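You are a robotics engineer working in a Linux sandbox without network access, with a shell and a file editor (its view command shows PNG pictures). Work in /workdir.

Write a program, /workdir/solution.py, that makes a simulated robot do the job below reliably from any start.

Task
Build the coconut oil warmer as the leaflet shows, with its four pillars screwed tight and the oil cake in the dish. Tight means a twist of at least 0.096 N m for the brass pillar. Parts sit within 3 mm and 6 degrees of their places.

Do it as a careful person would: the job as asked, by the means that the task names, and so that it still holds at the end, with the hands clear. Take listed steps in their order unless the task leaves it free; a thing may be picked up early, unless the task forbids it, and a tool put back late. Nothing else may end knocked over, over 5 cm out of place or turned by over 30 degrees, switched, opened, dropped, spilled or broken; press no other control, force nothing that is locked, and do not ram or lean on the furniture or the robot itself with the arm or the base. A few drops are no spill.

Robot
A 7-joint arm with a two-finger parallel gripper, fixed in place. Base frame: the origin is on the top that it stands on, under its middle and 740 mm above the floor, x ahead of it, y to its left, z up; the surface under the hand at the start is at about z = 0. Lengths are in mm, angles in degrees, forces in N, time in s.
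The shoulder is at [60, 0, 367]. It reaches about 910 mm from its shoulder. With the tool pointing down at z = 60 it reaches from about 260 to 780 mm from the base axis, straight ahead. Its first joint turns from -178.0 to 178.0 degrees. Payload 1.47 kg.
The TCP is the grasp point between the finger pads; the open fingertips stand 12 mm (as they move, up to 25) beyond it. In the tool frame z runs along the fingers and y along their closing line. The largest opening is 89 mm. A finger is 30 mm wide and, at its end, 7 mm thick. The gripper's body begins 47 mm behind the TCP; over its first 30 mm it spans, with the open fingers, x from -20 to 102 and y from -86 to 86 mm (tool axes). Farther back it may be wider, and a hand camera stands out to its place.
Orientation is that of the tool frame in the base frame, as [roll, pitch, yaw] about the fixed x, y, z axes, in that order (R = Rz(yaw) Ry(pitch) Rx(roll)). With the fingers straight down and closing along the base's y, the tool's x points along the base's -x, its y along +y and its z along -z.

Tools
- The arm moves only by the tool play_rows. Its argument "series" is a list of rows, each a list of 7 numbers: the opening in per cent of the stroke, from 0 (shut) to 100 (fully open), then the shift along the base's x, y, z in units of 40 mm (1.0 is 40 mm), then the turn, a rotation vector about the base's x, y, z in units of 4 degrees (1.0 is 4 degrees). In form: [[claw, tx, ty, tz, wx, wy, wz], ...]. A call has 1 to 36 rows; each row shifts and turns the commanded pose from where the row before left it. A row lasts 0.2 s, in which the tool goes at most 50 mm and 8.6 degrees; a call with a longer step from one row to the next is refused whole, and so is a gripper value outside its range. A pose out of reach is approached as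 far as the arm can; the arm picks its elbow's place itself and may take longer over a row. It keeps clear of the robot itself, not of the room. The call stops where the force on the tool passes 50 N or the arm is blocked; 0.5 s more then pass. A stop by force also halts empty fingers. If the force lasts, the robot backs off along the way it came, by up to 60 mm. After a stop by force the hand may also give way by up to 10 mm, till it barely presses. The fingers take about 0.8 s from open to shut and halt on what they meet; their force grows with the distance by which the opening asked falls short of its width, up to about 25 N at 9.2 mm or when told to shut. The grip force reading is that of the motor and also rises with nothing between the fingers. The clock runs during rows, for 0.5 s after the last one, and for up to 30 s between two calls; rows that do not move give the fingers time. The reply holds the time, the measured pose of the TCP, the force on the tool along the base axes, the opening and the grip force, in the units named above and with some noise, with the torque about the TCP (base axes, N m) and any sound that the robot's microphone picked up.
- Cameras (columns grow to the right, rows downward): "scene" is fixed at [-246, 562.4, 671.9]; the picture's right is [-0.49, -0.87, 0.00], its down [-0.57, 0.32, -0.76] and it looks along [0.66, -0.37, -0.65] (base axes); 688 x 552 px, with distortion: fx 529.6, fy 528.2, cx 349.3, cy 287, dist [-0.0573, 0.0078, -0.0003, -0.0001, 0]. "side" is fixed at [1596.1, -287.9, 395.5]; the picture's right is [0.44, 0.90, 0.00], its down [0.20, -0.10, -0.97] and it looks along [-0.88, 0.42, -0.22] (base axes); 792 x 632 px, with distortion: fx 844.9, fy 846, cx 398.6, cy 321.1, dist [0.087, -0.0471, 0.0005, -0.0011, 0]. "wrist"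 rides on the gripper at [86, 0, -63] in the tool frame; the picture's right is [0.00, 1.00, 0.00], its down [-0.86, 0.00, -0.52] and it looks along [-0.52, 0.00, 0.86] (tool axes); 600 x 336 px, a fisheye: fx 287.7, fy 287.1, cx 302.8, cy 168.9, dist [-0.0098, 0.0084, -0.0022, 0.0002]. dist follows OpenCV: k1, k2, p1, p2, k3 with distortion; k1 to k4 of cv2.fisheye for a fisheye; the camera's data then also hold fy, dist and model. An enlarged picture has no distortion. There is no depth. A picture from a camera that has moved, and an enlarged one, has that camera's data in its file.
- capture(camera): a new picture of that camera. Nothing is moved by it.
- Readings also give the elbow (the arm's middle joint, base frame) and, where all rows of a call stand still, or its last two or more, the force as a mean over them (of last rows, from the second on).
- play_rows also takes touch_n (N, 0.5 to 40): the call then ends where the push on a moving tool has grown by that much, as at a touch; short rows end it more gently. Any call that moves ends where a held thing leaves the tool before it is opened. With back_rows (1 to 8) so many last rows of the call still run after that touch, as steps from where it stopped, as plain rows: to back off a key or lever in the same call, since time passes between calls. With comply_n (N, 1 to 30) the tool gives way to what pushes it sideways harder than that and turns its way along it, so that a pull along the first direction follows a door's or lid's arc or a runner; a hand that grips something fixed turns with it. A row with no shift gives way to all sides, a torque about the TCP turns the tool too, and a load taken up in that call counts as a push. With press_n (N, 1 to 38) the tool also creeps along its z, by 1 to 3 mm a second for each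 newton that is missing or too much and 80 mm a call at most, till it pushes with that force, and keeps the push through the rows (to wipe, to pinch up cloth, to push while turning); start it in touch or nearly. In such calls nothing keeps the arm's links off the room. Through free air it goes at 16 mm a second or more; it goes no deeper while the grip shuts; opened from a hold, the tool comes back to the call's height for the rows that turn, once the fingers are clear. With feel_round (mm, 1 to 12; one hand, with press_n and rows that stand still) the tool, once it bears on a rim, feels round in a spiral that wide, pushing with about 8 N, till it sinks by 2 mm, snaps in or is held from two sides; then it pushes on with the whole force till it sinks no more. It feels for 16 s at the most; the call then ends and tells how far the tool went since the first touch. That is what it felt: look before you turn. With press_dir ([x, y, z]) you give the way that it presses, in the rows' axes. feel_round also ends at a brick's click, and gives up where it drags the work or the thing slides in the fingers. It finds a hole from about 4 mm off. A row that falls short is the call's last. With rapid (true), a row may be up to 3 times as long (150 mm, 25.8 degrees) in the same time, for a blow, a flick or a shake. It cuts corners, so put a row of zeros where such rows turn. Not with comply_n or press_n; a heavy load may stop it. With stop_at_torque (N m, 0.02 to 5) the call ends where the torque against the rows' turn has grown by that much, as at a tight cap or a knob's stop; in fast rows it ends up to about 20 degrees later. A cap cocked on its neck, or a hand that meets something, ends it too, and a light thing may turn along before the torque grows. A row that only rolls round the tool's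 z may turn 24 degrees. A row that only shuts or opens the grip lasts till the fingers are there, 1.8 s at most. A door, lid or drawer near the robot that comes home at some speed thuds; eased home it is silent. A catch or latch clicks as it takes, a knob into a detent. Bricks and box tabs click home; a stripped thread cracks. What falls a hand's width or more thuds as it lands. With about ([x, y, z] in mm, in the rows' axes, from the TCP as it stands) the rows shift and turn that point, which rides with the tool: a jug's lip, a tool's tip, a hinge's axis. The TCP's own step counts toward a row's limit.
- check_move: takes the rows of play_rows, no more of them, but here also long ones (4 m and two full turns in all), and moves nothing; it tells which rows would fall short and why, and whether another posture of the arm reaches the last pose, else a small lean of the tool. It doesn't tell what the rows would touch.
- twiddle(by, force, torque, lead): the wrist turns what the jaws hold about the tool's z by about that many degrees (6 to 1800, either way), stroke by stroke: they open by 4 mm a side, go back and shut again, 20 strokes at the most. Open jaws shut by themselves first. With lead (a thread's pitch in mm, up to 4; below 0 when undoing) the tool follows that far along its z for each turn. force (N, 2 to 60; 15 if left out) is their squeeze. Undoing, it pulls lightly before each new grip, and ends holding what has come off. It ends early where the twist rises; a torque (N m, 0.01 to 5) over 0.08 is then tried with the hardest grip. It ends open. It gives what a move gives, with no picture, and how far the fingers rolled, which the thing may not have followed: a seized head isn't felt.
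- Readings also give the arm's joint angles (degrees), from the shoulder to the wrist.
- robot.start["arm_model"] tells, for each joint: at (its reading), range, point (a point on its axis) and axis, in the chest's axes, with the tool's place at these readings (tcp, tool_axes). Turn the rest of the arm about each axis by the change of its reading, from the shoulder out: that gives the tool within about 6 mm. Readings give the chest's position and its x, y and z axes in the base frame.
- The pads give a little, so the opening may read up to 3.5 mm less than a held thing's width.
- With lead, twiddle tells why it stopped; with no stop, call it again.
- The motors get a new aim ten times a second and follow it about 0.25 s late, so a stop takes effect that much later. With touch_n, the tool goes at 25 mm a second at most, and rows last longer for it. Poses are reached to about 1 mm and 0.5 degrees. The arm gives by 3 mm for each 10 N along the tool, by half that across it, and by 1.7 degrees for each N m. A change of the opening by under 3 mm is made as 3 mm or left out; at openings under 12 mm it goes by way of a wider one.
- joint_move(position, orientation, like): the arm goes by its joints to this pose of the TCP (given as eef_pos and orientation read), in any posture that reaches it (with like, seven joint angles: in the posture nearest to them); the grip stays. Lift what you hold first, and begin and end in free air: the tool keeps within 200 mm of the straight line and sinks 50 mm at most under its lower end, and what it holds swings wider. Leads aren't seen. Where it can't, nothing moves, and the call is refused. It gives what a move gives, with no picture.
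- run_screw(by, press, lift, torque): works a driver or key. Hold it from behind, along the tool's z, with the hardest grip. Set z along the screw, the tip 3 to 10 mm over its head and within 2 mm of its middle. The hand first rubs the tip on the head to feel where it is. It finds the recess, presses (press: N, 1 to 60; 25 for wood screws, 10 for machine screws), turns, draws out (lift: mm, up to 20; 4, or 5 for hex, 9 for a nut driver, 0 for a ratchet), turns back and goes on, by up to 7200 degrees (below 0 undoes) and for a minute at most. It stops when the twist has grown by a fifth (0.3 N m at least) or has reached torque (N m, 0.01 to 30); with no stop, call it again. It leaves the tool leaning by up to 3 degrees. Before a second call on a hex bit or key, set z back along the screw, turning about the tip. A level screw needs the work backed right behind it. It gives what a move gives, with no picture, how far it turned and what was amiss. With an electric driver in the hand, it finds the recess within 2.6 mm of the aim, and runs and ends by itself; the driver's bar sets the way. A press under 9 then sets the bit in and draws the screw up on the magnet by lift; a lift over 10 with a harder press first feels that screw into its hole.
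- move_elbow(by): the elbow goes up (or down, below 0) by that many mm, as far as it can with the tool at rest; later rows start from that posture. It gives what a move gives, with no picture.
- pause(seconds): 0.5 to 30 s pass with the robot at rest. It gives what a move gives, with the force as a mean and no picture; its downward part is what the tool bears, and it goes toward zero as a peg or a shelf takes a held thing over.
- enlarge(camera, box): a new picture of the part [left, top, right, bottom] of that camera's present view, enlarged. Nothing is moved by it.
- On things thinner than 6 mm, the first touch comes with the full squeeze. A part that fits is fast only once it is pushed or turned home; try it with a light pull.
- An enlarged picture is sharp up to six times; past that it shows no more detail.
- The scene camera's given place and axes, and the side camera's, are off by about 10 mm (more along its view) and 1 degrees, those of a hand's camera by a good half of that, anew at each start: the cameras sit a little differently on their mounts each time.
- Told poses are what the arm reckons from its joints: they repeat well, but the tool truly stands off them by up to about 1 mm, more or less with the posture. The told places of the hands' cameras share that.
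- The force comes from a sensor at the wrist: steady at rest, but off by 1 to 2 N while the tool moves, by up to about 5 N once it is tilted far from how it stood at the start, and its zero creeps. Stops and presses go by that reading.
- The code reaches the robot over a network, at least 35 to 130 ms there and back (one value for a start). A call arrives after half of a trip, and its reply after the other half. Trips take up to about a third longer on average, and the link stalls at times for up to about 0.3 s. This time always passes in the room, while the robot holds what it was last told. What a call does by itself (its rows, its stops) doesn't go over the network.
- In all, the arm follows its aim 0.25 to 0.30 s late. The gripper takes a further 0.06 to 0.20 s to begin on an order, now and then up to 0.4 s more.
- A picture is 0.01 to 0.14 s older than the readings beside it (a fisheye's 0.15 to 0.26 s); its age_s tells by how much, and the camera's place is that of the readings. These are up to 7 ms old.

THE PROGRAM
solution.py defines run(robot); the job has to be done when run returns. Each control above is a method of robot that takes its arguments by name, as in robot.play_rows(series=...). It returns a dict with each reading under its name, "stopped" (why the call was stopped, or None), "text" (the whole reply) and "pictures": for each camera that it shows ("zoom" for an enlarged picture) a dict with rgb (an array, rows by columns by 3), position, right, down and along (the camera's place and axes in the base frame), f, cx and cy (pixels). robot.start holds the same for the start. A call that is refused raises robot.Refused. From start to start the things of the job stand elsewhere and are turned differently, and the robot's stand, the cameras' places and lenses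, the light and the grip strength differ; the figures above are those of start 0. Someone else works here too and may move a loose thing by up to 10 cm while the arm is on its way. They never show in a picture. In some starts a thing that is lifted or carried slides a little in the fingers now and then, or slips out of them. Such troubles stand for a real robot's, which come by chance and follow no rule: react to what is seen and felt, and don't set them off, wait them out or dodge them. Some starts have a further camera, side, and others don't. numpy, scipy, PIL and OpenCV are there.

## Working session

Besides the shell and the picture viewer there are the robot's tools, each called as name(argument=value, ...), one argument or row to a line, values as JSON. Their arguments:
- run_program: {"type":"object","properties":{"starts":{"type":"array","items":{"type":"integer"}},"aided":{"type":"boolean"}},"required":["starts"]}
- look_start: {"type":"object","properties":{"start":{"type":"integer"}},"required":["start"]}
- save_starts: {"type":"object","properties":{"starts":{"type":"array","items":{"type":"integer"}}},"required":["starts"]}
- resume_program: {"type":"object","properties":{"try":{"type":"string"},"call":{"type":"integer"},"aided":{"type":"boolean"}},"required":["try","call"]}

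Start 0 reads:
t: 0.0
eef_pos: [483.2, 227.7, 247.6]
orientation: [-180.0, 0.0, -180.0]
wrist_force: [0.0, 0.0, 0.0]
torque: [0.0, 0.0, 0.0]
width: 88.8
gripper_force: 0.0
joint angles: [4.8, 8.1, 24.3, 121.7, -4.3, 50.9, -148.5]
elbow: [147.0, 29.0, 650.0]
chest position: [0.1, 0.2, 366.9]
chest axes: [[1.0, -0.0004, 0.0], [0.0004, 1.0, 0.0], [0.0, 0.0, 1.0]]
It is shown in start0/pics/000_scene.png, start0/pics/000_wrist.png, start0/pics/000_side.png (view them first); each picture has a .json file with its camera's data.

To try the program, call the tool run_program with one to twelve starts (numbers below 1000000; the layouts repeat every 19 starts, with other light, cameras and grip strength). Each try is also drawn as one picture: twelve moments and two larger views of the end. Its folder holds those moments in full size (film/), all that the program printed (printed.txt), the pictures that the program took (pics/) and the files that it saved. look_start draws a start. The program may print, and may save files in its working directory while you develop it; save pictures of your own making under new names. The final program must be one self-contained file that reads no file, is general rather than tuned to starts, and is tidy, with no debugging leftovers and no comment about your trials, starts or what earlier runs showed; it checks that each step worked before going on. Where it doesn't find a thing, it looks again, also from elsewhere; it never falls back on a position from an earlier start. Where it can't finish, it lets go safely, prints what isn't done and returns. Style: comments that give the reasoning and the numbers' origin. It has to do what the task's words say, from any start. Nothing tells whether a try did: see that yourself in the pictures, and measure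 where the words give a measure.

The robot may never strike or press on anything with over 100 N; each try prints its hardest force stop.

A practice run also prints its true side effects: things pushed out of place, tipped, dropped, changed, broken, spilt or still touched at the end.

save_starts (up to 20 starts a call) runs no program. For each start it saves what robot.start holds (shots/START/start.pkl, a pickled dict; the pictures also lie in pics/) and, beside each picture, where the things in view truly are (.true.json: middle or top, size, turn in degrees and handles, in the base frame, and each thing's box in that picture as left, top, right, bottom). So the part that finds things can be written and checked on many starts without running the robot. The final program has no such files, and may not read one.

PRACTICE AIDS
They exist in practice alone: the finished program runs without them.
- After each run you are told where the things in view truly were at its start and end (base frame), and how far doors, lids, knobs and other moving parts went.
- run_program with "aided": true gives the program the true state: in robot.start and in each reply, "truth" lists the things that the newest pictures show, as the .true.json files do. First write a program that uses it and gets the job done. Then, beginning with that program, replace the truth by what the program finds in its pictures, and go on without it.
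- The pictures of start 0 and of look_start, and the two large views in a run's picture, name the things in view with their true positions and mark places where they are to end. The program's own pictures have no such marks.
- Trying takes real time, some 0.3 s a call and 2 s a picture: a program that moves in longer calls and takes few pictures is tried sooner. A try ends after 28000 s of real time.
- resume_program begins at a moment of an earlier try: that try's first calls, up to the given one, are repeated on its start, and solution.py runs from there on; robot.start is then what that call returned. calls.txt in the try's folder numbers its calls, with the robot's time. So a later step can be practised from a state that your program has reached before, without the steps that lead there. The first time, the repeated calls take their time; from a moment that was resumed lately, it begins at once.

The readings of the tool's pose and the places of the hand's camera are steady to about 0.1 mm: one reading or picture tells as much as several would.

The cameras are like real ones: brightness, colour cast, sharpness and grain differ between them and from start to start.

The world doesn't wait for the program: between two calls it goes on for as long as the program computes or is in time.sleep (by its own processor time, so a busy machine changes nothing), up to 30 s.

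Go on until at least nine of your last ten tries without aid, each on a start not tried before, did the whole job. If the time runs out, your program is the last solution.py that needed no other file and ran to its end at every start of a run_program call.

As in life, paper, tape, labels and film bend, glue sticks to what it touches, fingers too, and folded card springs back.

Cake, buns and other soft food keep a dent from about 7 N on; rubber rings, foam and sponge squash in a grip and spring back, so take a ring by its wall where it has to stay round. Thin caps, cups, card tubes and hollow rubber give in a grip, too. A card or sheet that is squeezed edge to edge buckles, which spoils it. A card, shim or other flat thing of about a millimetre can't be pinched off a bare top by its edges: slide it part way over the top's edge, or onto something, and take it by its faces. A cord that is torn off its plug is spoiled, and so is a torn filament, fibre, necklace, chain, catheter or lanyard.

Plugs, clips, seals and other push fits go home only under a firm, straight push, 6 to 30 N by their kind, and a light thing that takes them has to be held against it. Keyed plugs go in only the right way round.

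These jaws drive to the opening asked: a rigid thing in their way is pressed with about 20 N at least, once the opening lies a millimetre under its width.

```bash
cd /workdir; ls -laR . | head -50; cat start0/pics/*.json; nproc; free -g; python3 -V; pip list 2>/dev/null
```

```text
.:
total 16
drwxr-xr-x  4 agent agent 4096 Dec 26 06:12 .
drwxr-xr-x 22 root  root  4096 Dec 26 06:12 ..
drwxr-xr-x  2 agent agent 4096 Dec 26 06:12 pics
drwxr-xr-x  3 agent agent 4096 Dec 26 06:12 start0

./pics:
total 8
drwxr-xr-x 2 agent agent 4096 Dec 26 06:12 .
drwxr-xr-x 4 agent agent 4096 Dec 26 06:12 ..

./start0:
total 12
drwxr-xr-x 3 agent agent 4096 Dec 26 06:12 .
drwxr-xr-x 4 agent agent 4096 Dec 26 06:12 ..
drwxr-xr-x 2 agent agent 4096 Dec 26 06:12 pics

./start0/pics:
total 1412
drwxr-xr-x 2 agent agent   4096 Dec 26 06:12 .
drwxr-xr-x 3 agent agent   4096 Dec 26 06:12 ..
-rw-r--r-- 1 agent agent    274 Jan  1  1970 000_scene.json
-rw-r--r-- 1 agent agent 591782 Jan  1  1970 000_scene.png
-rw-r--r-- 1 agent agent    274 Jan  1  1970 000_side.json
-rw-r--r-- 1 agent agent 559459 Jan  1  1970 000_side.png
-rw-r--r-- 1 agent agent    270 Jan  1  1970 000_wrist.json
-rw-r--r-- 1 agent agent 269531 Jan  1  1970 000_wrist.png
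{"position": [-246.0, 562.4, 671.9], "right": [-0.4925, -0.8703, 0.0], "down": [-0.5672, 0.321, -0.7584], "along": [0.66, -0.3735, -0.6518], "f": 529.6, "cx": 349.3, "cy": 287.0, "fy": 528.2, "dist": [-0.0573, 0.0078, -0.0003, -0.0001, 0], "model": "radial", "age_s": 0.044}{"position": [1596.1, -287.9, 395.5], "right": [0.4358, 0.9001, 0.0], "down": [0.2011, -0.0974, -0.9747], "along": [-0.8773, 0.4248, -0.2234], "f": 844.9, "cx": 398.6, "cy": 321.1, "fy": 846.0, "dist": [0.087, -0.0471, 0.0005, -0.0011, 0], "model": "radial", "age_s": 0.043}{"position": [396.1, 228.2, 310.9], "right": [0.0007, 1.0, -0.0005], "down": [0.8556, -0.0003, 0.5177], "along": [0.5177, -0.0008, -0.8556], "f": 287.7, "cx": 302.8, "cy": 168.9, "fy": 287.1, "dist": [-0.0098, 0.0084, -0.0022, 0.0002], "model": "fisheye", "age_s": 0.21}2
               total        used        free      shared  buff/cache   available
Mem:               3           0           3           0           0           3
Swap:              0           0           0
Python 3.13.15
```

View /workdir/start0/pics/000_scene.png

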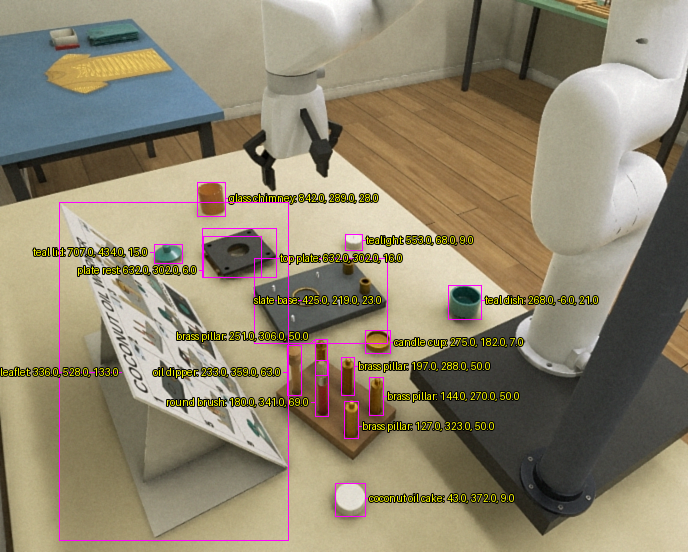

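View /workdir/start0/pics/000_wrist.png

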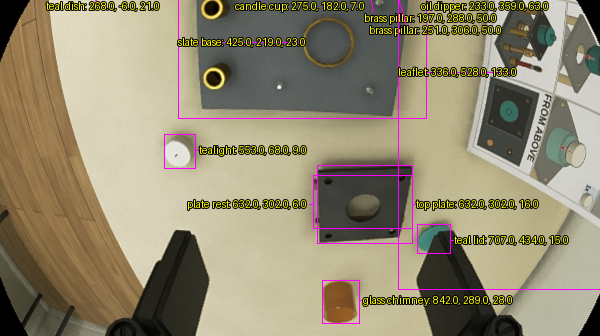

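View /workdir/start0/pics/000_side.png

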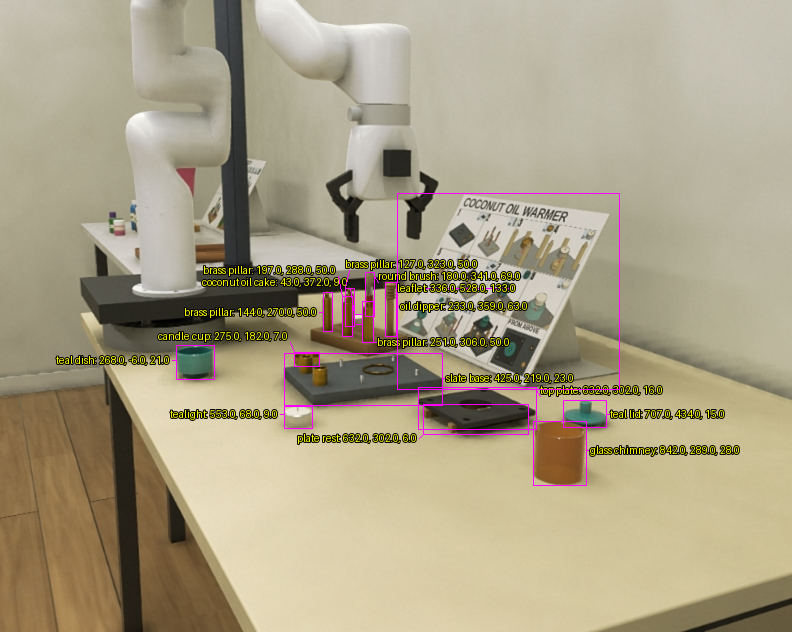

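save_starts(
  starts=[0,1,2,3,4,5,6,7,8,9,10,11,12,13,14,15,16,17,18],
)

```text
shots/0: start.pkl, pics/000_scene.true.json, pics/000_wrist.true.json, pics/000_side.true.json
start 1: the simulator could not run this start; take another
shots/2: start.pkl, pics/000_scene.true.json, pics/000_wrist.true.json, pics/000_side.true.json
shots/3: start.pkl, pics/000_scene.true.json, pics/000_wrist.true.json, pics/000_side.true.json
shots/4: start.pkl, pics/000_scene.true.json, pics/000_wrist.true.json, pics/000_side.true.json
shots/5: start.pkl, pics/000_scene.true.json, pics/000_wrist.true.json, pics/000_side.true.json
shots/6: start.pkl, pics/000_scene.true.json, pics/000_wrist.true.json, pics/000_side.true.json
shots/7: start.pkl, pics/000_scene.true.json, pics/000_wrist.true.json, pics/000_side.true.json
shots/8: start.pkl, pics/000_scene.true.json, pics/000_wrist.true.json, pics/000_side.true.json
shots/9: start.pkl, pics/000_scene.true.json, pics/000_wrist.true.json, pics/000_side.true.json
shots/10: start.pkl, pics/000_scene.true.json, pics/000_wrist.true.json, pics/000_side.true.json
shots/11: start.pkl, pics/000_scene.true.json, pics/000_wrist.true.json, pics/000_side.true.json
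shots/12: start.pkl, pics/000_scene.true.json, pics/000_wrist.true.json, pics/000_side.true.json
shots/13: start.pkl, pics/000_scene.true.json, pics/000_wrist.true.json, pics/000_side.true.json
shots/14: start.pkl, pics/000_scene.true.json, pics/000_wrist.true.json, pics/000_side.true.json
shots/15: start.pkl, pics/000_scene.true.json, pics/000_wrist.true.json, pics/000_side.true.json
shots/16: start.pkl, pics/000_scene.true.json, pics/000_wrist.true.json, pics/000_side.true.json
shots/17: start.pkl, pics/000_scene.true.json, pics/000_wrist.true.json, pics/000_side.true.json
shots/18: start.pkl, pics/000_scene.true.json, pics/000_wrist.true.json, pics/000_side.true.json
```

```bash
cd /workdir; ls -R shots | head -40; cat shots/0/pics/*scene.true.json; python3 -c "
import pickle
d=pickle.load(open('shots/0/start.pkl','rb'))
for k,v in d.items():
    if k=='pictures':
        for c,p in v.items(): print(c,{a:(b.shape if hasattr(b,'shape') else b) for a,b in p.items()})
    else: print(k,v)
"; python3 -c "import cv2, scipy, numpy; print(cv2.__version__, scipy.__version__, numpy.__version__)"
```

```text
shots:
0
10
11
12
13
14
15
16
17
18
2
3
4
5
6
7
8
9

shots/0:
pics
start.pkl

shots/0/pics:
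000_scene.json
000_scene.png
000_scene.true.json
000_side.json
000_side.png
000_side.true.json
000_wrist.json
000_wrist.png
000_wrist.true.json

shots/10:
pics
start.pkl

shots/10/pics:
{"time_s": 0.0, "things": [{"name": "slate base", "centre": [425.0, 219.0, 23.0], "size": [210.0, 150.0, 46.0], "yaw": -92.0, "tilt": 0, "foot_top_z": [0.0, 46.0], "box": [254, 258, 387, 343]}, {"name": "candle cup", "centre": [275.0, 182.0, 7.0], "size": [43.0, 43.0, 14.0], "yaw": 93.0, "tilt": 0, "foot_top_z": [0.0, 14.0], "box": [365, 330, 390, 353]}, {"name": "tealight", "centre": [553.0, 68.0, 9.0], "size": [37.0, 36.0, 18.0], "yaw": 138.0, "tilt": 0, "foot_top_z": [0.0, 18.0], "box": [345, 234, 362, 250]}, {"name": "glass chimney", "centre": [842.0, 289.0, 28.0], "size": [58.0, 57.0, 56.0], "yaw": 140.0, "tilt": 0, "foot_top_z": [0.0, 56.0], "box": [197, 182, 225, 216]}, {"name": "top plate", "centre": [632.0, 302.0, 16.0], "size": [118.0, 118.0, 8.0], "yaw": 3.0, "tilt": 0, "foot_top_z": [12.0, 20.0], "box": [202, 228, 276, 277]}, {"name": "teal dish", "centre": [268.0, -6.0, 21.0], "size": [58.0, 58.0, 42.0], "yaw": 129.0, "tilt": 0, "foot_top_z": [0.0, 42.0], "box": [448, 285, 481, 319]}, {"name": "coconut oil cake", "centre": [43.0, 372.0, 9.0], "size": [40.0, 40.0, 18.0], "yaw": -141.0, "tilt": 0, "foot_top_z": [0.0, 18.0], "box": [335, 483, 365, 516]}, {"name": "teal lid", "centre": [707.0, 434.0, 15.0], "size": [58.0, 58.0, 29.0], "yaw": -36.0, "tilt": 0, "foot_top_z": [0.0, 29.0], "box": [154, 244, 182, 263]}, {"name": "round brush", "centre": [180.0, 341.0, 69.0], "size": [16.0, 16.0, 128.0], "yaw": 19.0, "tilt": 0, "foot_top_z": [5.0, 133.0], "box": [315, 360, 328, 416]}, {"name": "oil dipper", "centre": [233.0, 359.0, 63.0], "size": [20.0, 20.0, 115.0], "yaw": 19.0, "tilt":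 0, "foot_top_z": [5.0, 120.0], "box": [287, 345, 301, 395]}, {"name": "brass pillar", "centre": [144.0, 270.0, 50.0], "size": [18.0, 18.0, 89.0], "yaw": 19.0, "tilt": 0, "foot_top_z": [5.0, 94.0], "box": [369, 377, 383, 415]}, {"name": "brass pillar", "centre": [197.0, 288.0, 50.0], "size": [18.0, 18.0, 89.0], "yaw": 19.0, "tilt": 0, "foot_top_z": [5.0, 94.0], "box": [341, 357, 354, 395]}, {"name": "brass pillar", "centre": [251.0, 306.0, 50.0], "size": [18.0, 18.0, 89.0], "yaw": 19.0, "tilt": 0, "foot_top_z": [5.0, 94.0], "box": [315, 339, 327, 375]}, {"name": "brass pillar", "centre": [127.0, 323.0, 50.0], "size": [18.0, 18.0, 89.0], "yaw": 19.0, "tilt": 0, "foot_top_z": [5.0, 94.0], "box": [344, 401, 358, 438]}, {"name": "plate rest", "centre": [632.0, 302.0, 6.0], "size": [76.0, 128.0, 12.0], "yaw": 3.0, "tilt": 0, "foot_top_z": [0.0, 12.0], "box": [203, 236, 261, 277]}, {"name": "leaflet", "centre": [336.0, 528.0, 133.0], "size": [420.0, 193.0, 265.0], "yaw": 2.0, "tilt": 0, "foot_top_z": [0.0, 265.0], "box": [59, 202, 288, 540]}]}stopped None
text t: 0.0
eef_pos: [483.2, 227.7, 247.6]
orientation: [-180.0, 0.0, -180.0]
wrist_force: [0.0, 0.0, 0.0]
torque: [0.0, 0.0, 0.0]
width: 88.8
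gripper_force: 0.0
joint angles: [4.8, 8.1, 24.3, 121.7, -4.3, 50.9, -148.5]
elbow: [147.0, 29.0, 650.0]
chest position: [0.1, 0.2, 366.9]
chest axes: [[1.0, -0.0004, 0.0], [0.0004, 1.0, 0.0], [0.0, 0.0, 1.0]]
t 0.0
eef_pos [483.2, 227.7, 247.6]
orientation [-180.0, 0.0, -180.0]
wrist_force [0.0, 0.0, 0.0]
torque [0.0, 0.0, 0.0]
width 88.8
gripper_force 0.0
joint angles [4.8, 8.1, 24.3, 121.7, -4.3, 50.9, -148.5]
elbow [147.0, 29.0, 650.0]
chest position [0.1, 0.2, 366.9]
chest axes [[1.0, -0.0004, 0.0], [0.0004, 1.0, 0.0], [0.0, 0.0, 1.0]]
scene {'position': (3,), 'right': (3,), 'down': (3,), 'along': (3,), 'f': 529.6, 'cx': 349.3, 'cy': 287.0, 'fy': 528.2, 'dist': (5,), 'model': 'radial', 'age_s': 0.044, 'rgb': (552, 688, 3)}
wrist {'position': (3,), 'right': (3,), 'down': (3,), 'along': (3,), 'f': 287.7, 'cx': 302.8, 'cy': 168.9, 'fy': 287.1, 'dist': (4,), 'model': 'fisheye', 'age_s': 0.21, 'rgb': (336, 600, 3)}
side {'position': (3,), 'right': (3,), 'down': (3,), 'along': (3,), 'f': 844.9, 'cx': 398.6, 'cy': 321.1, 'fy': 846.0, 'dist': (5,), 'model': 'radial', 'age_s': 0.043, 'rgb': (632, 792, 3)}
arm_model {'at': [4.75, 8.14, 24.25, 121.72, -4.31, 50.9, -148.5], 'range': [[-175.0, 175.0], [-116.0, 118.0], [-175.0, 175.0], [-3.0, 181.0], [-175.0, 175.0], [-95.0, 178.0], [-175.0, 175.0]], 'point': [[60.0, 0.0, 0.0], [60.0, 0.0, 0.0], [101.4, 3.4, 290.1], [146.8, 28.9, 283.3], [418.1, 188.3, 127.4], [418.1, 188.3, 127.4], [482.9, 228.0, 30.4]], 'axis': [[0.0, 0.0, 1.0], [-0.0828, 0.9966, 0.0], [0.1412, 0.0117, 0.9899], [-0.4807, 0.8749, 0.0582], [0.6619, 0.4056, -0.6304], [-0.5226, 0.8526, -0.0001], [0.0005, 0.0001, -1.0]], 'slides': [False, False, False, False, False, False, False], 'tcp': [483.0, 228.0, -119.4], 'tool_axes': [[-1.0, -0.0001, -0.0005], [-0.0001, 1.0,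 0.0001], [0.0005, 0.0001, -1.0]]}
4.12.0 1.16.1 2.3.5
```

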